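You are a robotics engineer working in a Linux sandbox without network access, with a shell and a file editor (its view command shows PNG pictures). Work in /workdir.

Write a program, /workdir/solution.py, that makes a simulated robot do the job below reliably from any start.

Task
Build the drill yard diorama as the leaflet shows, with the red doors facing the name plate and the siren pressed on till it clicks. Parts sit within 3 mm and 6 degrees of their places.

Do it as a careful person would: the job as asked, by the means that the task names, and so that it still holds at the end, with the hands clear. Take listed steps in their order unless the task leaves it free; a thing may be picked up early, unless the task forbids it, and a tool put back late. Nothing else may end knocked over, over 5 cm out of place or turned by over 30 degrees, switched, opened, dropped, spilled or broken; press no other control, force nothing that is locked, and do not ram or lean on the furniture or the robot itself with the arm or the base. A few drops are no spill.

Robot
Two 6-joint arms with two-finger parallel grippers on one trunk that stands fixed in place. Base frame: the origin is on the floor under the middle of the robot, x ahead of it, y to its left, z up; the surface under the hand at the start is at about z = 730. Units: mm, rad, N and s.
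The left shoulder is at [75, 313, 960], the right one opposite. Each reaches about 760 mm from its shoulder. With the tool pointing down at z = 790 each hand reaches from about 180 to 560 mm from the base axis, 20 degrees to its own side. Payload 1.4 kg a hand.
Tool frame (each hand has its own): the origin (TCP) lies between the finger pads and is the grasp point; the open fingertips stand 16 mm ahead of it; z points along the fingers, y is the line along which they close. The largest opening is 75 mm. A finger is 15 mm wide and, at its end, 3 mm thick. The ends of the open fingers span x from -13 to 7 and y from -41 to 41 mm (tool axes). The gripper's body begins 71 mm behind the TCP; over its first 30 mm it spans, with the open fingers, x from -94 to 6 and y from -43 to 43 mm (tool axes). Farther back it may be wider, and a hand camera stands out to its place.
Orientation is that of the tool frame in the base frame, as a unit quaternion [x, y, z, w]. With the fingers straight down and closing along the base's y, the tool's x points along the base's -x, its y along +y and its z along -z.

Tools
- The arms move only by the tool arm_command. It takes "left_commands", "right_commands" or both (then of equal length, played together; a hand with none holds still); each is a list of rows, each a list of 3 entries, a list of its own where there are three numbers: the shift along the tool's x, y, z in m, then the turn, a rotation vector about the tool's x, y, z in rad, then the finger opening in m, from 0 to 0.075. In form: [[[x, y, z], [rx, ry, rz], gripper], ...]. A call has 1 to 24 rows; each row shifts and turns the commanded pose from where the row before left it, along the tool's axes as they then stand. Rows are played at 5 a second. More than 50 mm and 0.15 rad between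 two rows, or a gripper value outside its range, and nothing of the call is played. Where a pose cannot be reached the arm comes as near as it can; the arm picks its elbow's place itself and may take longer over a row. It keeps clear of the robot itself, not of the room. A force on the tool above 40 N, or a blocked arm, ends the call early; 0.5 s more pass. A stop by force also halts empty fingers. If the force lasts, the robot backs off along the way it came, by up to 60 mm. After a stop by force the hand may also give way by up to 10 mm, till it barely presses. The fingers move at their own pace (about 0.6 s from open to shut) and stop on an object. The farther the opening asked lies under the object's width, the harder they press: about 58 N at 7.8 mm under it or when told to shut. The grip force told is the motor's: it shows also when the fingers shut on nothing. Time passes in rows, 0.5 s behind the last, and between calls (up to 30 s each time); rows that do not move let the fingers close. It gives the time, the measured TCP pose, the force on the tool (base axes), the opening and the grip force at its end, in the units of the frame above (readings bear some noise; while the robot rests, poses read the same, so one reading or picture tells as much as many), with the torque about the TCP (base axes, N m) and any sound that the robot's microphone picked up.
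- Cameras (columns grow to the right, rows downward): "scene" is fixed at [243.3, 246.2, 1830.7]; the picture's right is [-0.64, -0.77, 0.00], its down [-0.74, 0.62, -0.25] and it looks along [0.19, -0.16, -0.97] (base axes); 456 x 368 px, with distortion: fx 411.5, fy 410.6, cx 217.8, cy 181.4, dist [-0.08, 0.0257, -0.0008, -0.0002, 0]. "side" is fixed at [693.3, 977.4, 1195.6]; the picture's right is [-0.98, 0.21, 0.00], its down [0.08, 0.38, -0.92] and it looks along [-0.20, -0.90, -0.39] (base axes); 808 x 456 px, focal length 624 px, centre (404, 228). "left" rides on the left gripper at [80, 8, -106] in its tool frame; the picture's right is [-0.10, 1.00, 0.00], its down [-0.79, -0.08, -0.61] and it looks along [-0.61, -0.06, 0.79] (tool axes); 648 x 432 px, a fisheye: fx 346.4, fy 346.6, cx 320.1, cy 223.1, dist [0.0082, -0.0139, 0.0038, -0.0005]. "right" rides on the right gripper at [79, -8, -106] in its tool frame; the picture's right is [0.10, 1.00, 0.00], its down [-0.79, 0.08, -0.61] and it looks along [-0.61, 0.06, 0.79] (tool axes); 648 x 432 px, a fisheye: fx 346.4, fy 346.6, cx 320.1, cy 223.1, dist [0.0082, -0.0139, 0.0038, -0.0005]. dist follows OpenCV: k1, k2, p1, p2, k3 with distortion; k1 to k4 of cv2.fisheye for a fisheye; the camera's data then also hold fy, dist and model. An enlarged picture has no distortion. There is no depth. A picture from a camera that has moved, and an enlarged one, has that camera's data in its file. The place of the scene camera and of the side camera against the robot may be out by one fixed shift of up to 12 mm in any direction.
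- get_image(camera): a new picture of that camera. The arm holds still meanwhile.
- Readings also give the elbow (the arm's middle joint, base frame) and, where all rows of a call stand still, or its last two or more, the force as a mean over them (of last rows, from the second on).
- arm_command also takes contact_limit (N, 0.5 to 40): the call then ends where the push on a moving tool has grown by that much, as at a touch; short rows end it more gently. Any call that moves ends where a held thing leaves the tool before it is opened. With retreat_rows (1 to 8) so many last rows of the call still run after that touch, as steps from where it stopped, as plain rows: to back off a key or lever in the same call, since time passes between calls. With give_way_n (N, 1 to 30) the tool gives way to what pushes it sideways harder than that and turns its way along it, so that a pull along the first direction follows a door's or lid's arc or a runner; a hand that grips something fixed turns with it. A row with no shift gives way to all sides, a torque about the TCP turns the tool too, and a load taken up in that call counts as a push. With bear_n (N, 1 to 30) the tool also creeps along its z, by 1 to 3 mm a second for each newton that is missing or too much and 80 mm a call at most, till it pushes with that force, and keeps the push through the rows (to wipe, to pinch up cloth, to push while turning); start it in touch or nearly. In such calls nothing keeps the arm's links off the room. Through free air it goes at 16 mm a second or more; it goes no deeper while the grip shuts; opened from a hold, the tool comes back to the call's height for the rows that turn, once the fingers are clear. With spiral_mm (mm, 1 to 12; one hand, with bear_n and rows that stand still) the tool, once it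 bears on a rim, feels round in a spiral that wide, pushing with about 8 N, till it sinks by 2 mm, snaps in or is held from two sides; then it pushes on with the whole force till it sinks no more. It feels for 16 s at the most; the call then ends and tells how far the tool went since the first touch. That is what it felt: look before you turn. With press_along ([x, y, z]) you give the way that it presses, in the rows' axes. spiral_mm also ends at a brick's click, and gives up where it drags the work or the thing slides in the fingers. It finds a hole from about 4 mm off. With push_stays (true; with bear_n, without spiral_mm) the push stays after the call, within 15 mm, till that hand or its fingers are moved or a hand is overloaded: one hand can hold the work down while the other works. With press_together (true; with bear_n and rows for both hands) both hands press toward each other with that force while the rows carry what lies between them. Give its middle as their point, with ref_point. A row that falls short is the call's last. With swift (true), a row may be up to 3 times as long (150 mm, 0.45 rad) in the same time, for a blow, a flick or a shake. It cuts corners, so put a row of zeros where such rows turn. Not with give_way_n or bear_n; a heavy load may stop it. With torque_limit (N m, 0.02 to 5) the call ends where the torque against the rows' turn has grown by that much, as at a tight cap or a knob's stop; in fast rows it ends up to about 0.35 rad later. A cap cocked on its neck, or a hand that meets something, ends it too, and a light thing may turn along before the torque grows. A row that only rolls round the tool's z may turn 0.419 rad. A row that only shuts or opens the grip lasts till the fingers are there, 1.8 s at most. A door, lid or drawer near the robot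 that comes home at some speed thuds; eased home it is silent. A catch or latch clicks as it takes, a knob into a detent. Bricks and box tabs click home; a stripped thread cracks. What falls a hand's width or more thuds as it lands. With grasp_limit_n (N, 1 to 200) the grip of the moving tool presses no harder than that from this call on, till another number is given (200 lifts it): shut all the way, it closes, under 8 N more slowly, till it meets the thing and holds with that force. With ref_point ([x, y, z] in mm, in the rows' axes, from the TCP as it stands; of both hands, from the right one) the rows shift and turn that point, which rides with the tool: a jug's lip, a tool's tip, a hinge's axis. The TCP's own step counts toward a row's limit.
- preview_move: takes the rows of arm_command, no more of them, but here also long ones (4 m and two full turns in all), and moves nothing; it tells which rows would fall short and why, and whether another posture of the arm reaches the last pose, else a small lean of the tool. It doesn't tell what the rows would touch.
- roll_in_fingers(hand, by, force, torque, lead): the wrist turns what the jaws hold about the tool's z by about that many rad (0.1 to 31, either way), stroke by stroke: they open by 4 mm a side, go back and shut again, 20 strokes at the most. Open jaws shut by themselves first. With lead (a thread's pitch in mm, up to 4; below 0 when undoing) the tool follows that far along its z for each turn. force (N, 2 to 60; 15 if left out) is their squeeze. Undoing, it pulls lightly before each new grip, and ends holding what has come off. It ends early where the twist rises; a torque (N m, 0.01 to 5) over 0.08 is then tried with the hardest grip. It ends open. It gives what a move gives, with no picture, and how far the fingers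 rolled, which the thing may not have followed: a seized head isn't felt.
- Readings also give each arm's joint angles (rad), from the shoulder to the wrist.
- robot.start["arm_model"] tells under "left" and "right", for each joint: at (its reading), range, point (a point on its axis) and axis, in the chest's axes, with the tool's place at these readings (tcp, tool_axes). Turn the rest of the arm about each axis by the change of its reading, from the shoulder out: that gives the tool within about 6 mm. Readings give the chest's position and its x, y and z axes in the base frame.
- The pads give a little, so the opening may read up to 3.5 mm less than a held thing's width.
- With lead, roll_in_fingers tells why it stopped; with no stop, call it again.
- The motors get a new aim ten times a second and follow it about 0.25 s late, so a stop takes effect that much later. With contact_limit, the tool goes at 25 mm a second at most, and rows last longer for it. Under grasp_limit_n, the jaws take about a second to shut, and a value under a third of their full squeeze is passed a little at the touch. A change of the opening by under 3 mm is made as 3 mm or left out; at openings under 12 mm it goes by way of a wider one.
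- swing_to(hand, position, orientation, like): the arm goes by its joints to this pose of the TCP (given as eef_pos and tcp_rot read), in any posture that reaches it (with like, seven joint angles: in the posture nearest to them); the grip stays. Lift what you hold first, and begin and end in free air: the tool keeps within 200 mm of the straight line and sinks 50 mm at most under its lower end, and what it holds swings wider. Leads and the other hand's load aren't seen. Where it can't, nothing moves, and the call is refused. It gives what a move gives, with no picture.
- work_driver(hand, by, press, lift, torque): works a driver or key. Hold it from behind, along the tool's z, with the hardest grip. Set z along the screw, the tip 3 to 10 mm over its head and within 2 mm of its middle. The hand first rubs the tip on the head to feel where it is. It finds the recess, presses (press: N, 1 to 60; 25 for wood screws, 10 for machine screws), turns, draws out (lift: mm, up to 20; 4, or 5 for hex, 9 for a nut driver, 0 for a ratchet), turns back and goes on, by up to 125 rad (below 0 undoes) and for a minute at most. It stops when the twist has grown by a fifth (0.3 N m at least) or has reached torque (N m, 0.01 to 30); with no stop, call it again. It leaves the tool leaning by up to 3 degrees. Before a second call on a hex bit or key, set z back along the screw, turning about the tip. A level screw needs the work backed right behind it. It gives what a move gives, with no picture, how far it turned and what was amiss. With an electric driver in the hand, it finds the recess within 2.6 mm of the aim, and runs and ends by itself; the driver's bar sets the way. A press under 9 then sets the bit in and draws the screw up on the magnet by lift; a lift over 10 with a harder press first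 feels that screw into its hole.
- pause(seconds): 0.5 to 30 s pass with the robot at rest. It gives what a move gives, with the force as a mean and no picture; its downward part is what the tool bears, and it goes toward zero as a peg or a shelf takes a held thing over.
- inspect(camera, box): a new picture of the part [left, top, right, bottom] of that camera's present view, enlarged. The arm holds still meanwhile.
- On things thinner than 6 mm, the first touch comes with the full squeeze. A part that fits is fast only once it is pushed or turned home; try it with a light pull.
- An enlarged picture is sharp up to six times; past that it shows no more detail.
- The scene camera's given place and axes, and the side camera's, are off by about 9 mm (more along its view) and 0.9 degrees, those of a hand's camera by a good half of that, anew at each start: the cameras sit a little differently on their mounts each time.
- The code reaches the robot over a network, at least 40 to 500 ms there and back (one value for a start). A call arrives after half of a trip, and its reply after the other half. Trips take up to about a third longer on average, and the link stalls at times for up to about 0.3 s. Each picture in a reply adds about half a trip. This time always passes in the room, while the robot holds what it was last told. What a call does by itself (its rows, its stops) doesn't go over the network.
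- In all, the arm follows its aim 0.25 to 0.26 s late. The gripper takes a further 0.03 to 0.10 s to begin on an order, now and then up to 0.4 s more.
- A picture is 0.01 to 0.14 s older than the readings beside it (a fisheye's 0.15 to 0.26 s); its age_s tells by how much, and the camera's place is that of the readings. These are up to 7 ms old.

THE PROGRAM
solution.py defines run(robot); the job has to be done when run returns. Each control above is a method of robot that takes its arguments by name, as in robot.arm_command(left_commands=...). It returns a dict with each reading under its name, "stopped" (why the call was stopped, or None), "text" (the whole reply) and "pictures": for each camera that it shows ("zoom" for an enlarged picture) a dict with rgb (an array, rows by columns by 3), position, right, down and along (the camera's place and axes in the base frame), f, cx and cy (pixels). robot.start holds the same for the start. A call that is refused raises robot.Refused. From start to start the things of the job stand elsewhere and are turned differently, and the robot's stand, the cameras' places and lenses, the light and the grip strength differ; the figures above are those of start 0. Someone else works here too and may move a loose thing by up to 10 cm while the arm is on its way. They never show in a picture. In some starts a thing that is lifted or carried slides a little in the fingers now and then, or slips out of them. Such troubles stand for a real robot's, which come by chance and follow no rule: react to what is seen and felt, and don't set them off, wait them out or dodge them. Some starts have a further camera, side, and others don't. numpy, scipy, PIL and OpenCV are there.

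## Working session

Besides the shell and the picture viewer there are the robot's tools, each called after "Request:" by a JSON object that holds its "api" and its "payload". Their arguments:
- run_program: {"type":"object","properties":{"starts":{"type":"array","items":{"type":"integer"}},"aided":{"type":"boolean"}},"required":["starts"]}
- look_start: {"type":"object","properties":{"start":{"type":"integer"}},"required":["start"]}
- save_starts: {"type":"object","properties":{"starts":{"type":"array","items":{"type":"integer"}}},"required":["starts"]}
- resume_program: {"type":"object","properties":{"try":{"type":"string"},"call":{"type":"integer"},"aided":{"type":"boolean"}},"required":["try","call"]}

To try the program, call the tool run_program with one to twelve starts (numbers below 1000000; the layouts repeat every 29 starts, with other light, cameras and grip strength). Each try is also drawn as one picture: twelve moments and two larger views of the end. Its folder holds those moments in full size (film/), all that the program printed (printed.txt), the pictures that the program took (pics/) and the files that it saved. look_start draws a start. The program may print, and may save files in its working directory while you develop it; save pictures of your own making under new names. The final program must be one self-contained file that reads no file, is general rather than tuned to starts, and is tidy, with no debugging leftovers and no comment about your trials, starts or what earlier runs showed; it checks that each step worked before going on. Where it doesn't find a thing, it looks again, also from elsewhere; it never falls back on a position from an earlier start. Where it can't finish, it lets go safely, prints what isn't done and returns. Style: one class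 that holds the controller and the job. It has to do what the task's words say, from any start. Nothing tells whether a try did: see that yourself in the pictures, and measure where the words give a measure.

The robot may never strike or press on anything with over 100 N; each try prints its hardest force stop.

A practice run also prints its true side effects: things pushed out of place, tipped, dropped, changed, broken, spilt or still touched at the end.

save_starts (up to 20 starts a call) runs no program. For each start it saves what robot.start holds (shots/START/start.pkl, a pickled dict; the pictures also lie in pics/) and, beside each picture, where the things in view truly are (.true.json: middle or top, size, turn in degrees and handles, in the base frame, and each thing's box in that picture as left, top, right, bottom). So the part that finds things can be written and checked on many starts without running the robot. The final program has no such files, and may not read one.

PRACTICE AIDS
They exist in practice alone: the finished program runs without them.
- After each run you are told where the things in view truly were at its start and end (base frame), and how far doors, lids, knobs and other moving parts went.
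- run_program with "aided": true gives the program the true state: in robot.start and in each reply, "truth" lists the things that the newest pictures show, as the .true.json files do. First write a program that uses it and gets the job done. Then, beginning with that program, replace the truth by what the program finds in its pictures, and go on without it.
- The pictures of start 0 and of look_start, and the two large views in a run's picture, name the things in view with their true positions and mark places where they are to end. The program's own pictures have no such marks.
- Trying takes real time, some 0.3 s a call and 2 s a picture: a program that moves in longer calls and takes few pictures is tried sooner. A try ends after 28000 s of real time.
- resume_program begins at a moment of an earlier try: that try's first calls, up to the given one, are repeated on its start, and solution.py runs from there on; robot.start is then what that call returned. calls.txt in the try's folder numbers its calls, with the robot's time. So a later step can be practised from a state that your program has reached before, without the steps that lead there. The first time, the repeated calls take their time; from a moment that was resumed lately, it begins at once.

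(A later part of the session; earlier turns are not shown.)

```bash
cd /workdir; cat src/a_geom.py src/b_shapes.py src/b_things.py
```

```text
import functools
import itertools
from types import SimpleNamespace as Bag

import cv2
import numpy as np
from scipy.linalg import block_diag
from scipy.spatial import ConvexHull
from scipy.spatial.transform import Rotation

# ---------------------------------------------------------------- poses

X, Y, Z = np.eye(3)
DEG = np.pi / 180


def turn(vector):
    return cv2.Rodrigues(np.asarray(vector, float))[0]


def turn_of(R):
    return Rotation.from_matrix(R[:3, :3]).as_rotvec()


def pose(R=np.eye(3), p=(0, 0, 0)):
    T = np.eye(4)
    T[:3, :3], T[:3, 3] = R, p
    return T


def shift(*p):
    return pose(p=np.ravel(p))


def skew(v):
    return np.cross(np.eye(3), v)


def spin(axis, angles):
    """The pose, or the stack of poses, turned about a unit axis."""
    angles, K = np.asarray(angles, float)[..., None, None], np.pad(skew(axis), (0, 1))
    return np.eye(4) + np.sin(angles) * K + (1 - np.cos(angles)) * (K @ K)


def inv(T):
    """The inverse of one pose or of a stack of poses."""
    out = np.zeros_like(T)
    out[..., :3, :3] = np.swapaxes(T[..., :3, :3], -1, -2)
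    out[..., :3, 3:] = -out[..., :3, :3] @ T[..., :3, 3:]
    out[..., 3, 3] = 1
    return out


def at(T, points):
    """Points carried by one pose or by a stack of poses."""
    points = np.asarray(points, float)
    if points.ndim == 1:
        return T[..., :3, :3] @ points + T[..., :3, 3]
    return points @ np.swapaxes(T[..., :3, :3], -1, -2) + T[..., None, :3, 3]


def about(pivot, twist):
    """The motion that turns by twist[3:] about a point and shifts it by twist[:3]."""
    R = turn(twist[3:])
    return pose(R, pivot - R @ pivot + twist[:3])


def twist_between(A, B):
    """Shift and turn, in the outer frame's axes, that take pose A to pose B."""
    return np.r_[B[:3, 3] - A[:3, 3], turn_of(B[:3, :3] @ A[:3, :3].T)]


def close(A, B, mm, degrees):
    twist = twist_between(A, B)
    return norm(twist[:3]) < mm and norm(twist[3:]) < degrees * DEG


def blend(A, B, share):
    return about(A[:3, 3], twist_between(A, B) * share) @ A


def norm(v):
    return np.linalg.norm(v, axis=-1)


def unit(v):
    return v / (norm(v)[..., None] + 1e-12)


def spread(mm, degrees, R=np.eye(3)):
    """The covariance of a twist, from its deviations along and about the axes R."""
    axes = np.kron(np.eye(2), R)
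    return axes @ np.diag(np.r_[np.ones(3) * mm, np.ones(3) * degrees * DEG] ** 2) @ axes.T


# ---------------------------------------------------------------- shapes (mm)

BRICK, TILE, CREAM, DOOR = (146, 83, 62), (138, 73, 57), (218, 207, 190), (150, 46, 40)
PANE, SLATE, ROAD, PAVING = (57, 57, 54), (79, 81, 86), (100, 100, 101), (184, 177, 163)
WOOD, PINE, YELLOW, WHITE = (90, 63, 41), (178, 146, 98), (200, 165, 75), (225, 220, 205)
BLUE, RED, GREEN, BAND = (56, 88, 135), (180, 48, 43), (55, 82, 62), (175, 155, 135)
GREY, CLOTH, IRON, GLASS = (143, 143, 136), (95, 118, 99), (68, 69, 72), (220, 205, 152)
STONE, BRASS, PAPER, CARBON = (170, 160, 143), (150, 115, 45), (220, 210, 195), (52, 52, 52)
SCARLET, SHADE = (220, 52, 45), (150, 140, 125)


def solid(points, colour, top=None, bottom=None, hole=False):
    """A convex piece: its planes with their colours, and its edges with the normals beside them."""
    points = np.asarray(points, float)
    hull = ConvexHull(points)
    _, first, face = np.unique(hull.equations.round(4) + 0.0, axis=0, return_index=True, return_inverse=True)
    planes = hull.equations[first]
    edges = [(*np.intersect1d(hull.simplices[i], hull.simplices[j]), face[i], face[j])
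             for i, row in enumerate(hull.neighbors) for j in row if face[i] < face[j]]
    a, b, left, right = np.array(edges).T
    up = planes[:, 2:3] * (-1 if hole else 1)
    colours = np.select([up > 0.99, up < -0.99], [top or colour, bottom or colour], colour)
    return Bag(points=points, planes=planes, colours=colours, hole=hole, ends=(a, b),
               edges=np.stack([points[a], points[b], planes[left, :3], planes[right, :3]], 1))


def loft(levels, colour, centre=(0, 0), **more):
    """A piece with rectangular cross sections: (z, half length, half width) each."""
    return solid([(centre[0] + i * x, centre[1] + j * y, z)
                  for z, x, y in levels for i in (-1, 1) for j in (-1, 1)], colour, **more)


def box(xs, ys, zs, colour, **more):
    return solid(list(itertools.product(xs, ys, zs)), colour, **more)


def lathe(levels, colour, centre=(0, 0), sides=24, **more):
    """A round piece: (z, radius) each."""
    angles = np.arange(sides) * 2 * np.pi / sides
    return solid([(centre[0] + r * np.cos(a), centre[1] + r * np.sin(a), z)
                  for z, r in levels for a in angles], colour, **more)


def shape(pieces):
    """Pieces joined into one thing; those marked as holes are cut out of the others."""
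    counts = [len(p.planes) for p in pieces]
    points = np.vstack([p.points for p in pieces])
    edges = np.vstack([p.edges for p in pieces])
    hole = np.array([p.hole for p in pieces])
    return Bag(planes=np.vstack([p.planes for p in pieces]), colours=np.vstack([p.colours for p in pieces]),
               starts=np.cumsum([0] + counts[:-1]), owner=np.repeat(np.arange(len(pieces)), counts),
               hole=hole, edges=edges, sharp=(edges[:, 2] * edges[:, 3]).sum(1) < 0.88,
               hollow=np.repeat(hole, [len(p.edges) for p in pieces]),
               low=points.min(0), high=points.max(0), pieces=pieces)


# ---------------------------------------------------------------- the kit (mm)
# Each thing's origin is the middle of its underside; doors and name plate face its -y.

TABLE_Z, BOARD_HEIGHT, BASE_HEIGHT, PLUG_HEIGHT = 730, 9, 14, 8
TOWER_SITE, HOUSE_SITE, BUTT_SITE = (-72, 24), (28, 26), (104, 34)
POST_SITES, HOLDER_SITES = ((-108, -46), (108, -46)), ((320, 30), (320, 90))
PINCH = np.array([0.5, 0, 13])  # the spot between the fingertips, in the tool's frame
GAZE = unit(PINCH - (80, 0, -106))  # the way from the hand's camera to that spot
DOWN = pose(np.diag([-1.0, 1, -1]))
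FINGER = ((16, -6, 0, 2.8), (-9, -29, 0.8, 7.2), (-30, -48, 2, 16), (-50, -80, 4.3, 24.4), (-74, -100, 4.3, 24.4))
FINGER_FRONT = 6.5  # with FINGER's z, x of the back edge, inner and outer face


def plug(z, x, y, centre=(0, 0)):
    return loft([(z, x, y), (z + PLUG_HEIGHT - 2, x, y), (z + PLUG_HEIGHT, x - 2, y - 2)], CREAM, centre)


def recess(x, y, colour, bottom=None):
    return loft([(0, x, y), (PLUG_HEIGHT, x, y)], colour, bottom=bottom, hole=True)


def walls(x, y, z):
    return [loft([(0, x, y), (z - 4, x, y)], BRICK), loft([(z - 4, x, y), (z, x, y)], BAND),
            loft([(z - 1, x - 0.7, y - 0.7), (z + 0.05, x - 0.7, y - 0.7)], TILE),
            plug(z, x - 6.3, y - 6.3), recess(x - 5.8, y - 5.8, BRICK)]


def framed(face, depth, xs, zs, colour):
    """A window or door leaf in its frame, on the wall that lies so many quarter turns from the front."""
    def sheet(rim, proud, paint):
        corners = itertools.product((xs[0] + rim, xs[1] - rim), (1 - depth, -depth - proud),
                                    (zs[0] and zs[0] + rim, zs[1] - rim))
        return solid(at(spin(Z, face * np.pi / 2), list(corners)), paint)
    return [sheet(0, 0.05, CREAM), sheet(1.3, 0.1, colour)]


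def doors(depth, middle, half, height):
    return [piece for xs in ((-half, 0.7), (-0.7, half))
            for piece in framed(0, depth, np.add(xs, middle), (0, height), DOOR)]


def base_pieces():
    z = BASE_HEIGHT
    pieces = [loft([(0, 130, 70), (z - 0.1, 130, 70)], WOOD), box((-42, 42), (-70.2, -69), (1.5, 11), BRASS),
              box((-128.7, 128.7), (-7.4, 68.7), (z - 1, z), PAVING),
              box((-128.7, 128.7), (-68.7, -7.4), (z - 1, z), ROAD),
              plug(z, 21.7, 21.7, TOWER_SITE), plug(z, 39.7, 19.7, HOUSE_SITE),
              lathe([(z, 19), (z + 8, 19)], CREAM, BUTT_SITE),
              lathe([(z + 0.01, 15.7), (z + 8, 15.7)], PAVING, BUTT_SITE, hole=True)]
    for site in POST_SITES:
        pieces += [lathe([(z, 10.9), (z + 3, 10.9)], CREAM, site), lathe([(5, 7.4), (z + 3, 7.4)], PANE, site, hole=True)]
    pieces += [box((x - 0.7, x + 0.7), (-63.5, -10.8), (z - 1, z + 0.05), WHITE) for x in (-13, 28.1, 69.2)]
    pieces += [solid([(x + dx + side, y, h) for dx, y in ((0, -13.5), (10, -40.3))
                      for side in (-0.7, 0.7) for h in (z - 1, z + 0.05)], YELLOW)
               for x in -92.8 + 9.1 * np.arange(6)]
    return pieces


@functools.cache
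def fingers(opening):
    """A gripper's two fingers and its body, in the tool's frame."""
    pieces = [solid([(x, side * (opening / 2 + y), z) for z, back, *faces in pair
                     for x in (back, FINGER_FRONT) for y in faces], CARBON)
              for side in (-1, 1) for pair in zip(FINGER, FINGER[1:])]
    form = shape(pieces + [box((-90, FINGER_FRONT), (-43, 43), (-90, -55), CARBON)])
    level = form.edges[:, :2, 2]
    form.edges, form.sharp, form.hollow = (
        values[(level.max(1) > -50) & ((level[:, 0] != level[:, 1]) | (level[:, 0] == FINGER[0][0]))]
        for values in (form.edges, form.sharp, form.hollow))
    return form


def kind(name, pieces, blocks=None, turns=1, keys=(), rests=(), width=None, spots=(), sides=(0,), slants=(0, 0)):
    """A sort of thing.

    blocks are boxes (two corners each) that enclose it, turns is its symmetry about z and keys are the colours
    that give it away. rests are its ways to lie other than upright, as an axis and degrees. The fingers
    take it across its width at the spots (x, z and perhaps a roll about x), from the sides (degrees about z),
    and at need askew by up to the slants (degrees about z and x).
    """
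    form = shape(pieces)
    blocks = np.array(blocks or [(form.low, form.high)], float)
    corners = np.vstack([piece.points for piece in pieces])
    rests = [spin(axis, degrees * DEG) for axis, degrees in ((Z, 0), *rests)]
    rests = [shift(0, 0, -at(rest, corners)[:, 2].min()) @ rest for rest in rests]
    counts = np.ceil((blocks[:, 1] - blocks[:, 0]) / 20).astype(int) + 1
    skin = [point for (low, high), count in zip(blocks, counts) if width
            for point in itertools.product(*map(np.linspace, low, high, count))]
    return Bag(name=name, form=form, blocks=blocks, middle=(form.low + form.high) / 2, corners=corners,
               radius=norm(form.high - form.low) / 2, skin=np.array(skin), keys=keys, rests=rests,
               turns=spin(Z, np.arange(turns) * 2 * np.pi / turns), round=turns == ROUND,
               width=width, spots=spots, sides=sides, slants=slants, grasps=None)


def storey(name, trim, turns):
    return kind(name, walls(28, 28, 50) + trim, [((-28, -28, 0), (28, 28, 50)), ((-22, -22, 50), (22, 22, 58))],
                turns, [BRICK], [(X, 90), (X, 180)] + [(X, -90), (Y, 90), (Y, -90)] * (turns == 1), 56,
                [(0, 26), (0, 38)], range(0, 360 // turns, 90), (26, 18))


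ROUND = 24
STOREY = storey("storey", [], 4)
GROUND = storey("ground storey", doors(28, 0, 12.5, 39.3), 1)
WINDOW = storey("window storey", [p for k in range(4) for p in framed(k, 28, (-10.4, 10.4), (13.7, 38.7), PANE)], 4)
HOUSE_TRIM = [p for k in (1, 3) for p in framed(k, 46, (-9.4, 9.4), (16, 35.2), PANE)]
HOUSE_TRAITS = dict(blocks=[((-46, -26, 0), (46, 26, 48)), ((-40, -20, 48), (40, 20, 56))], keys=[BRICK], width=52,
                    rests=[(X, 90), (X, -90), (Y, 90), (Y, -90), (X, 180)],
                    spots=[(x, z) for x in (-36, -16, 0, 16, 36) for z in (24, 36)] + [(-28, 36), (28, 36)]
                    + [(x, 38, roll) for x in (-18, 18) for roll in (-90, 90)], slants=(26, 18))
SHELL = kind("pump house", walls(46, 26, 48) + HOUSE_TRIM, turns=2, **HOUSE_TRAITS)
HOUSE = kind("pump house", walls(46, 26, 48) + HOUSE_TRIM + doors(26, -21, 16, 37) + doors(26, 21, 16, 37),
             sides=(0, 180), **HOUSE_TRAITS)
ROOF = kind("roof", [loft([(0, 49, 29), (9.6, 49, 29)], STONE, bottom=CREAM), loft([(9.6, 49, 29), (25.8, 49, 0.2)], SLATE),
                     loft([(24.5, 49, 1.3), (26.6, 49, 1.3)], TILE), recess(40.2, 20.2, SHADE, PAVING)],
            [((-49, -29, 0), (49, 29, 10)), ((-49, -22, 10), (49, 22, 18)), ((-49, -9, 18), (49, 9, 27))],
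            2, [SLATE, CREAM], [(X, 150), (Y, 90)], 58, [(x, z) for x in (-32, -16, 0, 16, 32) for z in (5, 6.5, 8)],
            slants=(26, 24))
DECK = kind("roof deck", [loft([(0, 29, 29), (12, 29, 29)], STONE), recess(22.2, 22.2, STONE),
                          lathe([(12, 6.9), (24.7, 6.9)], IRON), lathe([(24.7, 4.6), (30, 4.6), (31, 3.4)], IRON)]
            + [box(*[(-28, 28), (y - 0.9, y + 0.9)][::order], (20.8, 22.6), YELLOW)
               for order in (1, -1) for y in (-27.3, 27.3)],
            [((-29, -29, 0), (29, 29, 23)), ((-5, -5, 23), (5, 5, 31))],
            4, [STONE], [(X, 90), (X, 163)], 58, [(x, z) for x in (-14, 0, 14) for z in (5.5, 7, 9)],
            slants=(26, 0))
SIREN = kind("siren", [lathe([(0, 9.5), (13.4, 9.5)], SCARLET), lathe([(13.4, 10.4), (16.4, 5.8), (17.8, 1)], RED),
                       lathe([(0, 4.8), (7.5, 4.8)], DOOR, hole=True)],
             turns=ROUND, keys=[RED], rests=[(X, 85), (X, 153)], width=20,
             spots=[(0, 5.5), (0, 7), (0, 9), (0, 11), (-3, 10), (3, 10)])
SLOTTED_SIREN = shape(SIREN.form.pieces + [solid(at(T, list(itertools.product((8.5, 9.6), (-0.6, 0.6), (4.2, 11.1)))), PANE)
                                           for T in SIREN.turns[::2]])
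BUTT = kind("water butt", [lathe([(0, 13.3), (1.7, 15), (34.4, 15), (36.6, 9.5), (38, 1)], BLUE)]
            + [lathe([(z - 0.6, 15.3), (z + 0.6, 15.3)], IRON) for z in (13.5, 27.9)],
            turns=ROUND, keys=[BLUE], rests=[(X, 90)], width=30, spots=[(0, 19), (0, 25)])
POST = kind("lantern post", [lathe([(0, 7), (29, 7), (35.2, 2.2)], GREEN, sides=16),
                             lathe([(30, 2.2), (79.1, 2.2)], GREEN, sides=16),
                             lathe([(79.1, 3.7), (90, 6.7)], GLASS, sides=16),
                             lathe([(90, 7.5), (96.3, 1.5), (97, 1)], GREEN, sides=16)],
            turns=ROUND, keys=[GREEN], rests=[(X, 90)], width=14, spots=[(0, 21), (0, 24), (-2.7, 21), (2.7, 21)])
BASE = kind("base", base_pieces(), [((-130, -70, 0), (130, 70, 14.5)), ((-94, 2, 14), (123, 53, 22))])
BOARD = kind("board", [loft([(0, 380, 160), (BOARD_HEIGHT, 380, 160)], PINE, top=GREY),
                       loft([(BOARD_HEIGHT, 15, 50), (BOARD_HEIGHT + 10, 15, 50)], PINE, (320, 60))],
             [((-380, -160, -20), (380, 160, BOARD_HEIGHT)), ((305, 10, 0), (335, 110, BOARD_HEIGHT + 10))])
TABLE = kind("table", [box((-700, 545), (-260, 560), (-20, 0), CLOTH)],
             [((-700, -300, -100), (600, 600, 0)), ((545, -700, 0), (800, 600, 900))])
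LEAFLET = kind("leaflet", [box((-210, 210), (0, 307), (-2, 0), PAPER)])
LEAFLET_SITE = shift(0, 233, 0) @ spin(X, 60 * DEG)  # about where it leans, in the board's frame
TRUNK = kind("trunk", [box((-100, 135), (-390, 390), (800, 905), CARBON)])
GUARD = kind("zone that the arms' controller shuns", [box((-100, 166), (-430, 430), (760, 885), CARBON)])
PARKED_HAND = kind("parked hand", [box((-120, 110), (-70, 70), (-280, 16), CARBON)])

# The leaflet's steps: the part, the step that it stands on (or the base), its place there,
# how deep it goes in, and from how far aside it is still guided in.
STEPS = ((BUTT, None, (*BUTT_SITE, BASE_HEIGHT), 8, 2.4),
         (HOUSE, None, (*HOUSE_SITE, BASE_HEIGHT), 8, 2.2),
         (ROOF, 1, (0, 0, 48), 8, 2.2),
         (GROUND, None, (*TOWER_SITE, BASE_HEIGHT), 8, 2.2),
         (WINDOW, 3, (0, 0, 50), 8, 2.2),
         (WINDOW, 4, (0, 0, 50), 8, 2.2),
         (DECK, 5, (0, 0, 50), 8, 2.2),
         (SIREN, 6, (0, 0, 23.5), 7.5, 1.4),
         (POST, None, (*POST_SITES[0], 5), 12, 1.4),
         (POST, None, (*POST_SITES[1], 5), 12, 1.4))


def alike(sort, T, near):
    """Of the poses in which a part looks as it does at T, the one turned most like the pose near."""
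    M, pitch = inv(T) @ near, 2 * np.pi / len(sort.turns)
    yaw = np.arctan2(M[1, 0] - M[0, 1], M[0, 0] + M[1, 1])
    return T @ spin(Z, yaw if sort.round else round(yaw / pitch) * pitch)


def misfit(sort, T, seat):
    """How far a part lies beside a seat and above it (mm), and how far it is turned from it (degrees)."""
    twist = twist_between(alike(sort, seat, T), T)
    return norm(twist[:2]), twist[2], norm(twist[3:]) / DEG


def sits(sort, T, seat):
    """Whether a part is in a seat, which its height tells best. The siren may stand loosely on its pin."""
    aside, above, askew = misfit(sort, T, seat)
    if sort is SIREN:
        return aside < 4 and -5 < above < 6 and askew < 20
    return abs(above) < 4 and (aside < 6 and askew < 8 if sort.round else aside < 2.6 and askew < 4.5)
```

```bash
cd /workdir; cat src/e_belief.py src/g_look.py
```

```text
# ---------------------------------------------------------------- the job

JOINT_OFFSETS = np.array([0.8, 2, 2, 2.4, 0.8, 2.4]) * DEG  # how far a joint may lie from its reading
JOINT_PLAY = np.array([0.12, 0.12, 0.14, 0.16, 0.14, 0.25]) * DEG  # the part of that which changes with each move
PARKED = {"left": (0.6, -0.36, 2.2, 1.3, 0, -0.8), "right": (-0.1, -0.36, 2.2, 1.3, 0, -0.8)}
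CARRYING_GRIP, PRESSING_GRIP = 18, 58  # N; the hollow parts stand no hard grip
CLICKS = ("click", "snap")  # what the microphone makes of the siren's catch
SLIPS = [(drop, 0) for drop in (-5, 0, 6, 12, 18)] + [(0, swing) for swing in range(-90, 91, 12)]  # mm, degrees
TILT_DOUBT = 0.035  # rad by which the hand may lean other than planned
SEARCH = 1.4 * np.array([(0, 0), (1, 0), (-1, 0), (0, 1), (0, -1)])  # mm by which a blocked load is tried aside
HOVER = 4.5  # mm over the mouth of a seat
REGRASP = 6  # the cost of setting a part down on the way, against those of strain and of narrow gaps
WORKPLACE = (470, 270)  # half the length and width of the area around the board in which parts are sought


class Builder:
    """Builds the diorama with whichever arm suits each part.

    Arms, cameras and things are nodes, each with a pose in its parent's frame. One Kalman filter holds the
    doubt about them all, so every picture both places the things and corrects the arms' readings.
    """

    def __init__(self, robot):
        self.robot = robot
        self.nodes, self.doubt = [], np.zeros((0, 0))
        self.arms = [self.add_arm(name) for name in SIDES]
        self.scene = self.add_camera("scene", None, spread(12, 0.7))
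        self.trunk = self.add_thing(TRUNK, known=True)
        self.board = self.add_thing(BOARD)
        self.table, self.base = self.add_thing(TABLE, self.board), self.add_thing(BASE, self.board)
        self.leaflet = self.add_thing(LEAFLET)
        self.parts = [self.add_thing(sort)
                      for sort in (BUTT, SHELL, ROOF, STOREY, STOREY, STOREY, DECK, SIREN, POST, POST)]
        self.steps, self.tried = [], []
        self.surveyed = self.suspect = self.reviewed = False
        for sort, below, site, depth, play in STEPS:
            self.steps.append(Bag(sort=sort, below=None if below is None else self.steps[below], site=shift(site),
                                  depth=depth, play=play, part=None))

    # ------------------------------------------------------------ what is where

    def add_node(self, doubt, parent=None, **traits):
        slot = slice(len(self.doubt), len(self.doubt) + len(doubt))
        self.doubt = block_diag(self.doubt, doubt)
        self.nodes.append(Bag(**{"T": np.eye(4), "side": 0, "sort": None, **traits}, slot=slot, parent=parent))
        return self.nodes[-1]

    def add_arm(self, name):
        arm = self.add_node(np.diag(np.r_[JOINT_OFFSETS, JOINT_PLAY] ** 2), name=name, side=SIDES[name],
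                            errors=np.zeros(12), sag=np.zeros(6), drag=np.ones(6), opening=75.0, load=None, hold=None,
                            step=None, bias=None, misses=0, adrift=False)
        self.read(arm, self.robot.start)
        arm.command = arm.joints
        arm.camera = self.add_camera(name, arm, spread(4.6, 0.4))
        return arm

    def add_camera(self, name, arm, doubt):
        lens = view_of(self.robot.start["pictures"][name])
        T = inv(tool_at(arm.side, arm.joints)) @ lens.T if arm else lens.T
        return self.add_node(doubt, arm, name=name, lens=lens, T=T)

    def add_thing(self, sort, parent=None, known=False):
        return self.add_node(spread(0.01, 0.001), parent, sort=sort, plain=sort, known=known,
                             faces=np.zeros((4, 3)), hints=[], stops=[], sought=0, shoved=0, presses=0,
                             absent=False, clicked=False, score=0.3)

    def posture(self, arm):
        return arm.joints + arm.errors[:6] + arm.errors[6:]

    def where(self, node):
        if node.side:
            return tool_at(node.side, self.posture(node))
        return self.where(node.parent) @ node.T if node.parent else node.T

    def move_node(self, node, T, doubt, parent=None):
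        """Believe a thing to be at the pose T, with a doubt of its own given in the room's axes."""
        frame = self.where(parent) if parent else np.eye(4)
        axes = np.kron(np.eye(2), frame[:3, :3])
        node.T, node.parent, node.known = inv(frame) @ T, parent, True
        self.doubt[node.slot], self.doubt[:, node.slot] = 0, 0
        self.doubt[node.slot, node.slot] = axes.T @ doubt @ axes

    def loosen(self, node, mm, degrees):
        self.doubt[node.slot, node.slot] += spread(mm, degrees)

    def slopes(self, node, pivot):
        """How a node's pose, as a twist about the pivot, depends on all the filter's unknowns."""
        slopes = self.slopes(node.parent, pivot) if node.parent else np.zeros((6, len(self.doubt)))
        if node.side:
            slopes[:, node.slot] = np.tile(jacobian(node.side, self.posture(node), pivot), 2)
        else:
            R = self.where(node.parent)[:3, :3] if node.parent else np.eye(3)
            slopes[:, node.slot] = np.block([[R, skew(self.where(node)[:3, 3] - pivot) @ R], [0 * R, R]])
        return slopes

    def correct(self, slopes, twist, information):
        """Take in a fit whose prior was the filter's own doubt."""
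        gain = self.doubt @ slopes.T
        prior = slopes @ gain
        change = gain @ np.linalg.solve(prior, twist)
        self.doubt -= gain @ information @ np.linalg.inv(np.eye(6) + prior @ information) @ gain.T
        self.doubt = (self.doubt + self.doubt.T) / 2
        for node in self.nodes:
            if node.side:
                node.errors += change[node.slot]
                continue
            step, axis = change[node.slot], node.T[:3, 2]
            if node.sort and node.sort.round:
                step[3:] -= axis * (axis @ step[3:])
            node.T = about(node.T[:3, 3], step) @ node.T

    def things(self, *without):
        return [node for node in self.nodes if node.sort and node.known and not any(node is n for n in without)]

    def built(self, part):
        return any(part is step.part for step in self.steps)

    def covered(self, part):
        return any(other.parent is part for other in self.parts)

    def obstacles(self, *without):
        return [(thing.sort, self.where(thing)) for thing in self.things(*without)]

    def scenery(self, camera, *without):
        """All that may show in a camera's picture, as forms with poses."""
        forms = [(sort.form, T) for sort, T in self.obstacles(*without)]
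        arm = camera.parent
        return forms + [(fingers(round(arm.width)), self.where(arm))] if arm else forms

    # ------------------------------------------------------------ looking

    def picture(self, camera, points=None):
        """A new picture, enlarged on the points if there are any."""
        if points is None:
            picture = self.robot.get_image(camera=camera.name)["pictures"][camera.name]
        else:
            camera.lens.T = self.where(camera)
            pixels, size = project(camera.lens, points), np.array(camera.lens.rgb.shape[1::-1])
            half = np.minimum(max(np.ptp(pixels, axis=0).max() / 2, size[0] / 12), size / 2)
            middle = np.clip((pixels.min(0) + pixels.max(0)) / 2, half, size - half)
            picture = self.enlarged(camera, middle, half)
        view = view_of(picture)
        view.T, view.cast = self.where(camera), camera.lens.cast
        return view

    def enlarged(self, camera, middle, half):
        frame = [int(round(edge)) for edge in (*(middle - half), *(middle + half))]
        return self.robot.inspect(camera=camera.name, box=frame)["pictures"]["zoom"]

    def around(self, thing, margin):
        low, high = thing.sort.form.low - margin, thing.sort.form.high + margin
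        return at(self.where(thing), list(itertools.product(*zip(low, high))))

    def take_in(self, view, camera, node, form, others, least):
        """Fit a node's form in a picture and, if at least so much of it matches, believe the fit."""
        view.T, T = self.where(camera), self.where(node)
        pivot = T[:3, 3]
        slopes = self.slopes(node, pivot) - self.slopes(camera, pivot)
        result = fit(view, [(form, T)], others, pivot, slopes @ self.doubt @ slopes.T + spread(0.02, 0.005))
        good, node.absent = result.match >= least and result.edges >= 12, result.match < 0.13 and result.edges > 40
        if good and node.sort and node.sort.width:
            shown, colours = agreement(view, node.sort, result.motion @ T, others)
            good = shown > 0.08 and colours > 0.4
        if good:
            self.correct(slopes, result.twist, result.information)
            view.T = self.where(camera)
        return good

    def observe(self, view, camera, thing):
        others = self.scenery(camera, thing)
        good = self.take_in(view, camera, thing, thing.sort.form, others, 0.25 if thing.sort.width else 0.2)
        if good and thing.sort.width and thing.parent is self.board:
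            self.stand(thing)
        if good and BRICK in thing.sort.keys:
            self.read_faces(view, thing, others)
        return good

    def look(self, camera, *subjects, points=None):
        """Take a picture and fit what it shows. Returns the picture and, for each subject, whether it is there."""
        view = self.picture(camera, points)
        return view, self.study(view, camera, *subjects)

    def take_bearings(self, view, arm):
        """Match the scene as a whole, which cannot be mistaken, in case the hand is far from where it is thought to be."""
        whole = [self.base, self.board] + [part for part in self.parts if part.known and part is not arm.load]
        forms, pivot = [(thing.sort.form, self.where(thing)) for thing in whole], self.where(self.base)[:3, 3]
        others = self.scenery(arm.camera, self.table, *whole) + [(TABLE.form, shift(0, 0, -80) @ self.where(self.table))]
        slopes, wider = self.slopes(self.base, pivot) - self.slopes(arm.camera, pivot), self.doubt.copy()
        wider[arm.slot, arm.slot] += np.diag(np.r_[JOINT_OFFSETS / 2, np.zeros(6)] ** 2)
        near, far = (fit(view, forms, others, pivot, slopes @ doubt @ slopes.T + spread(0.5, 0.1))
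                     for doubt in (self.doubt, wider))
        if far.support > 1.3 * near.support and far.match > 0.3:
            self.doubt, near = wider, far
        if near.match > 0.3 and norm(near.twist[:3]) > 4:
            self.correct(slopes, near.twist, np.zeros((6, 6)))
            view.T = self.where(arm.camera)

    def study(self, view, camera, *subjects):
        if view.model == "fisheye" and self.base.known:
            self.take_bearings(view, camera.parent)
        forms = self.scenery(camera)
        balance(view, forms, next(k for k, (form, _) in enumerate(forms) if form is BOARD.form))
        camera.lens.cast = view.cast
        seen = {}
        resting = [part for part in self.parts if part.known and not part.parent.side]
        for thing in (self.base, self.board, *subjects, *resting):
            if thing.known and id(thing) not in seen and self.in_view(view, thing):
                seen[id(thing)] = bool(self.observe(view, camera, thing))
        for part in resting[::-1]:
            if camera.parent and any(seen.values()) and seen.get(id(part)) is False and self.gone(view, camera, part):
                if self.built(part):
                    self.suspect = True
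                else:
                    self.lose(part)
                    self.search(view, camera, part.T[:3, 3], 140)
        return [seen.get(id(subject), False) for subject in subjects]

    def gone(self, view, camera, part):
        """Whether a part's place is in plain view and shows something else."""
        T = self.where(part)
        if self.covered(part) or norm(T[:3, 3] - view.T[:3, 3]) > 10 * part.sort.width + 100:
            return False
        shown, colours = agreement(view, part.sort, T, self.scenery(camera, part))
        return shown > 0.7 and (part.absent or colours < 0.25)

    def in_view(self, view, thing):
        return inside(view, project(view, self.around(thing, 0))).any() or not thing.sort.width

    def read_faces(self, view, part, others):
        """Weigh each wall in view as bare, with a window or with doors, by how red it is."""
        T, eye = self.where(part), view.T[:3, 3]
        half = part.sort.form.high[:2].round()
        across = (-5.5, 5.5) if part.plain is STOREY else (-28, -14, 14, 28)
        for face in (0, 1, 2, 3) if part.plain is STOREY else (0, 2):
            wall = T @ spin(Z, face * np.pi / 2) @ shift(0, -half[1 - face % 2], 0)
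            spots = at(wall, [(x + dx, -0.2, z) for x in across for dx in (-2, 0, 2) for z in range(19, 34, 2)])
            rays, distance = unit(spots - eye), norm(spots - eye)
            facing = (rays @ wall[:3, 1]).mean()
            shown = (cast(others, eye, rays)[0] > distance) & inside(view, project(view, spots), 2)
            if facing > 0.17 and shown.mean() > 0.45:
                red = np.median(seen_tints(view, spots[None, shown], 0.5)[0, :, 1])
                weight = min(1, facing * 25 * view.f[0] / distance.mean() / 14) ** 2
                part.faces[face] += weight * ((np.clip(red, 0.1, 0.9) - np.array([0.51, 0.1, 0.9])) / 0.13).clip(-3, 3) ** 2
        self.identify(part)

    def identify(self, part):
        """Tell a storey's sort, or the side of the doors, if the walls seen so far leave no doubt."""
        bare, window, door = part.faces.T
        if part.plain is SHELL:
            options = [(door[k] + bare[2 - k], HOUSE, k) for k in (0, 2)]
        elif part.plain is STOREY:
            options = [(bare.sum() - bare[k] + door[k], GROUND, k) for k in range(4)] + [(window.sum(), WINDOW, 0)]
        else:
            return
        (least, sort, face), second = sorted(options, key=lambda option: option[0])[:2]
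        if second[0] - least > 6:
            part.sort, part.T = sort, part.T @ spin(Z, face * np.pi / 2)
            part.faces = np.roll(part.faces, -face, 0)

    def vantages(self, arm, target, distances):
        """Free postures that have a point in the hand camera's view, and what each costs."""
        poses = [shift(target) @ spin(Z, yaw * DEG) @ spin(Y, -lean * DEG) @ DOWN @ shift(aside, 0, -distance)
                 for yaw in range(-165, 180, 15) for lean in (-15, 0, 15, 30) for aside in (0, 70) for distance in distances]
        postures = joints_for(arm.side, np.array(poses))
        costs = strain(postures - self.offsets(arm))
        postures, costs = postures[costs < 1], costs[costs < 1]
        free = self.gaps(arm, postures, hand_balls(75, 75), self.obstacles()) > 38
        return postures[free], costs[free] + 0.1 * np.abs(postures[free] - self.posture(arm)).max(1)

    def walk_round(self, part):
        """Look at the walls of a part that have not been seen yet."""
        T = self.where(part)
        middle, options = at(T, part.sort.middle), []
        normals = np.array([(T @ spin(Z, face * np.pi / 2))[:3, 1] for face in range(4)])
        unseen = np.exp(-np.ptp(part.faces, axis=1) / 4) * ((1, 1, 1, 1) if part.sort is STOREY else (1, 0, 1, 0))
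        for arm in self.arms:
            postures, costs = self.vantages(arm, middle, (110, 170))
            eyes = at(tool_at(arm.side, postures), arm.camera.T[:3, 3])
            facing = unit(middle - 28 * normals - eyes[:, None])[..., None, :] @ normals[..., None]
            clear = np.array([cast(self.scenery(self.scene, part), middle, unit(eye - middle)[None])[2][0] < 0 for eye in eyes])
            gains = np.clip((facing[..., 0, 0] - 0.17) / 0.25, 0, 1) @ unseen * clear
            options += [(gain - 0.3 * cost + 0.05 * np.random.random(), arm, posture)
                        for gain, cost, posture in zip(gains, costs, postures)]
        if not options:
            raise RuntimeError(f"no hand gets near the {part.sort.name}")
        _, arm, posture = max(options, key=lambda option: option[0])
        self.travel(arm, posture, 75)
        self.check(arm, part)

    def check(self, arm, part):
        """Look closely at a loose part, and write it off if it is not there."""
        self.loosen(part, 3, 4)
        believed = self.where(part)
        there = self.look(arm.camera, part)[1][0]
        if part.known and (part.sort is BUTT or part.sort is SIREN):
            there |= self.reconsider(arm.camera, part)
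        if not there:
            if close(believed, self.where(part), 8, 8):
                self.lose(part)
            raise RuntimeError(f"the {part.sort.name} is not where it was")

    def reconsider(self, camera, part):
        """A small round part looks much the same however it lies, so try all its ways in an enlarged picture."""
        view, sort, T = self.picture(camera, self.around(part, 18)), part.sort, self.where(part)
        ways = [way for rest in sort.rests
                for _, way in guesses(view, sort, rest, self.level_at(at(T, sort.middle)), 8, self.ground())]
        ways += [way @ about(sort.middle, np.r_[0, 0, 0, np.pi * X]) for way in (T, *ways) if abs(way[2, 2]) < 0.5]
        others = self.scenery(camera, part)
        best = max((self.rate(view, sort, way, others) for way in ways), key=lambda guess: guess.merit)
        if best.merit > 1.05 * self.rate(view, sort, T, others).merit and best.T[:3, 2] @ T[:3, 2] < 0.9:
            self.move_node(part, best.T, spread(2, 3), self.board)
        return self.observe(view, camera, part)

    def stand(self, part):
        """Take in that a loose part cannot sink in and, if it is about in one of its rests on one level, lies flat."""
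        T, sort, board = self.where(part), part.sort, self.where(self.board)
        middle, levels = at(T, sort.middle), [self.level_at(corner)[2] for corner in self.around(part, 3)]
        ups = np.array([rest @ sort.turns for rest in sort.rests])[..., 2, :3].reshape(-1, 3) @ T[:3, :3].T
        flat, miss = np.ptp(levels) < 1.5 and ups[:, 2].max() > 0.98, np.zeros(6)
        if flat:
            miss[3:] = np.cross(ups[ups[:, 2].argmax()], board[:3, 2])
            miss[2] = np.mean(levels) - at(about(middle, miss) @ T, sort.corners)[:, 2].min()
        else:
            miss[2] = -gap_to([(BOARD, board), (TABLE, board)], at(T, sort.corners)[None], most=0)[0]
        socketed = sort is POST and T[2, 2] > 0.9
        if 0 < abs(miss[2]) < 12 and not socketed:
            slopes = self.slopes(part, middle) - self.slopes(self.board, middle)
            information = np.linalg.inv(spread((100, 100, 0.6), (1, 1, 100) if flat else 100))
            pull = np.linalg.inv(slopes @ self.doubt @ slopes.T)
            self.correct(slopes, np.linalg.solve(information + pull, information @ miss), information)

    def lose(self, part):
        falls = np.array([shift(0, 0, -drop) for drop in range(0, 400, 2)]) @ self.where(part)
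        part.T = falls[(gap_to(self.obstacles(part), at(falls, part.sort.skin)) > 0).argmin()]
        part.hints = [part.T, shift(0, 0, -5) @ part.T]  # where it would land, or deeper if a seat is there
        part.known, part.parent, part.sought = False, None, 0
        part.sort, part.faces = part.plain, np.zeros((4, 3))
        for arm in self.arms:
            if arm.load is part:
                arm.load = None
        for step in self.steps:
            if step.part is part or step.below and not step.below.part:
                step.part = None

    def ground(self):
        return [(thing.sort.form, self.where(thing)) for thing in (self.table, self.board, self.base)]

    def level_at(self, point):
        """The point on the table, the board or the base that lies over or under a point."""
        top = np.r_[point[:2], TABLE_Z + 100]
        return top - Z * min(cast(self.ground(), top, -Z[None])[0][0], 100)

    def rate(self, view, sort, T, others, pivot=None, prior=spread((3, 3, 4), (6, 6, 7)), shade=0.25):
        """Fit a guess. Returns the pose, how well it explains the picture, and its merit against rival guesses."""
        form, starts, pivot = sort.form, [T], T[:3, 3] if pivot is None else pivot
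        if sort is SIREN and view.f[0] > 4 * norm(pivot - view.T[:3, 3]):
            form, starts = SLOTTED_SIREN, T @ spin(Z, np.array([-10, 0, 10]) * DEG)
            prior = prior + spread(0, (0, 0, 5), T[:3, :3])
        result, T = max(((fit(view, [(form, T)], others, pivot, prior, 200), T) for T in starts),
                        key=lambda pair: pair[0].support)
        shown, colours = agreement(view, sort, result.motion @ T, others, shade)
        score = result.match * colours**2 * min(1, shown / 0.6)
        return Bag(sort=sort, T=result.motion @ T, score=score, merit=np.sqrt(score * result.support) * colours)

    def has_room(self, sort, T):
        """Whether a part can be at a pose. Upright, it may have dropped into its seat on a part beneath it."""
        beneath = [part for part in self.parts if T[2, 2] > 0.9 and at(self.where(part), part.sort.middle)[2] < T[2, 3]]
        core = at(T, sort.skin * 0.7 + sort.middle * 0.3)
        return gap_to(self.obstacles(self.board, self.table, self.base, *beneath), core[None])[0] > 0

    def search(self, view, camera, centre, half):
        """Find missing parts in a picture, within so far of a centre."""
        ground = self.ground()
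        for ways, least in ((slice(0, 1), 0.33), (slice(None), 0.24)):
            missing, others = [part for part in self.parts if not part.known], self.scenery(camera)
            known = [(form, T) for form, T in others if not any(form is flat for flat, _ in ground)]
            found = []
            for sort in {id(part.sort): part.sort for part in missing}.values():
                poses = [T for part in missing if part.sort is sort for T in part.hints]
                level = np.r_[centre[:2], TABLE_Z + BOARD_HEIGHT + sort.middle[2]]
                for spot in (spot for key in sort.keys[ways] for spot in patches(view, sort, key, level, half, known)):
                    for rest in sort.rests if sort.round else sort.rests[ways]:
                        drawn = guesses(view, sort, rest, self.level_at(spot), max(0.7 * sort.radius, 12), ground)
                        poses += [T for score, T in drawn if score > 0.3]
                found += [self.rate(view, sort, T, others) for T in poses]
            for guess in sorted(found, key=lambda guess: -guess.score):
                part = next((part for part in missing if part.sort is guess.sort and not part.known), None)
                if part and guess.score > least and self.has_room(guess.sort, guess.T):
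                    self.move_node(part, guess.T, spread(3, 4), self.board)
                    self.observe(view, camera, part)

    def find_base(self, camera):
        """Find the base; the board under it lies where the base stood at first."""
        view, first = self.picture(camera), not self.board.known
        board = shift(460, 0, TABLE_Z) @ spin(Z, -np.pi / 2) if first else self.where(self.board)
        prior = spread(10, (3, 3, 6)) if camera.parent else spread((8, 8, 3), (0.5, 0.5, 6))
        fits = [(fit(view, [(BASE.form, T)], self.scenery(camera), T[:3, 3], prior), T) for _, T in
                guesses(view, BASE, BASE.rests[0], at(board, Z * BOARD_HEIGHT), (200, 300), [(BOARD.form, board)], 5)]
        result, T = max(fits, key=lambda pair: pair[0].match)
        T = result.motion @ T
        T = shift(*T[:2, 3], board[2, 3]) @ spin(Z, np.arctan2(T[1, 0], T[0, 0]))
        if first:
            self.move_node(self.board, T, spread((25, 25, 5), (0.1, 0.1, 2)))
        mm, degrees = (1.5, 0.4) if first else (8, 2)
        self.move_node(self.base, T @ shift(0, 0, BOARD_HEIGHT), spread((mm, mm, 0.1), (0.03, 0.03, degrees)), self.board)
        self.table.known = True
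        self.base.known = self.look(camera, self.base, points=None if camera.parent else self.around(self.base, 70))[1][0]
        self.board.known = self.table.known = self.base.known or not first

    def find_leaflet(self, view, camera):
        """The leaflet is in the arms' way, and its pictures must not be taken for parts."""
        starts = [self.where(self.board) @ shift(x, 0, 0) @ LEAFLET_SITE for x in range(-120, 121, 60)]
        others, prior = self.scenery(camera, self.leaflet), spread((12, 35, 2), (0.1, 1, 6))
        result, T = max(((fit(view, [(LEAFLET.form, T)], others, T[:3, 3], prior), T) for T in starts),
                        key=lambda pair: pair[0].match * min(pair[0].edges, 100))
        if result.match > 0.35:
            self.move_node(self.leaflet, result.motion @ T, spread(5, 1), self.board)

    def overview(self):
        """Search the whole workplace as the scene camera sees it, joined from enlarged pictures."""
        for arm in self.arms:
            self.park(arm)
        whole = self.picture(self.scene)
        size = np.array(whole.rgb.shape[1::-1])
        area = at(self.where(self.board), level_grid(Z * 30, WORKPLACE, 30).reshape(-1, 3))
        pixels = project(whole, area)
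        pixels = pixels[inside(whole, pixels)]
        half = size / 2 / np.clip(0.9 * norm(area - whole.T[:3, 3]).mean() / whole.f[0], 1, 6)
        counts = np.ceil(np.ptp(pixels, axis=0) / (1.9 * half)).astype(int)
        middles = [(pixels.min(0) + pixels.max(0)) / 2 + (np.array(index) - (counts - 1) / 2) * 1.9 * half
                   for index in np.ndindex(*counts)]
        view = mosaic(whole, [view_of(self.enlarged(self.scene, np.clip(middle, half, size - half), half))
                              for middle in middles if (abs(pixels - middle) < half * 0.85).all(1).any()])
        self.study(view, self.scene)
        if not self.leaflet.known:
            self.find_leaflet(view, self.scene)
        self.search(view, self.scene, self.where(self.board)[:3, 3], abs(self.where(self.board)[:2, :2]) @ WORKPLACE)

    def calibrate(self, arm):
        """Find the hand's camera by the fingers, and the joints' offsets by the base from three sides."""
        target, taken = at(self.where(self.base), (-70 * arm.side, 0, BASE_HEIGHT)), []
        for _ in range(3):
            postures, costs = self.vantages(arm, target, (130, 190))
            if not len(postures):
                return
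            spans = [norm((postures - other) * (3, 2, 2, 2, 2, 1)) for other in taken]
            taken.append(postures[((np.min(spans, 0) if taken else abs(postures[:, 5])) - 2 * costs).argmax()])
            self.travel(arm, taken[-1], 75)
            view = self.picture(arm.camera)
            self.take_in(view, arm.camera, arm, fingers(round(arm.width)), self.scenery(self.scene), 0.25)
            self.study(view, arm.camera)
            self.search(view, arm.camera, target, 260)

    def seek_base(self):
        """Look for the base from above and, if the arms hide it there, with their own cameras."""
        for arm in self.arms:
            self.park(arm)
        self.find_base(self.scene)
        for arm in self.arms:
            if not self.base.known:
                self.travel(arm, joints_for(arm.side, shift(320, 50 + 90 * arm.side, 1000) @ DOWN))
                self.find_base(arm.camera)
                self.park(arm)
        if not self.base.known:
            raise RuntimeError("the base is not to be seen")

    def survey(self):
        for post, site in zip(self.parts[-2:], HOLDER_SITES):
            post.hints = [self.where(self.board) @ shift(*site, BOARD_HEIGHT)]
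        self.overview()
        for arm in self.arms:
            self.calibrate(arm)
        self.surveyed = True

    def seek(self, part):
        """Look for a missing part where it was last, then from above, then all over the workplace."""
        part.sought += 1
        spots = [T[:3, 3] for T in part.hints[:1]] + [None]
        spots += list(at(self.where(self.board), [(x, y, 20) for x in (330, -330, 120, -120) for y in (-110, 110)]))
        for spot in spots:
            if part.known:
                return
            if spot is None:
                self.overview()
                continue
            options = []
            for arm in self.arms:
                postures, costs = self.vantages(arm, spot, (170, 230))
                steep = (tool_at(arm.side, postures) @ arm.camera.T)[:, 2, 2]
                options += [(cost, arm, posture) for cost, posture in zip(costs + 2 * steep, postures)]
            if options:
                _, arm, posture = min(options, key=lambda option: option[0])
                self.travel(arm, posture, 75)
                self.search(self.look(arm.camera)[0], arm.camera, spot, 220)
```

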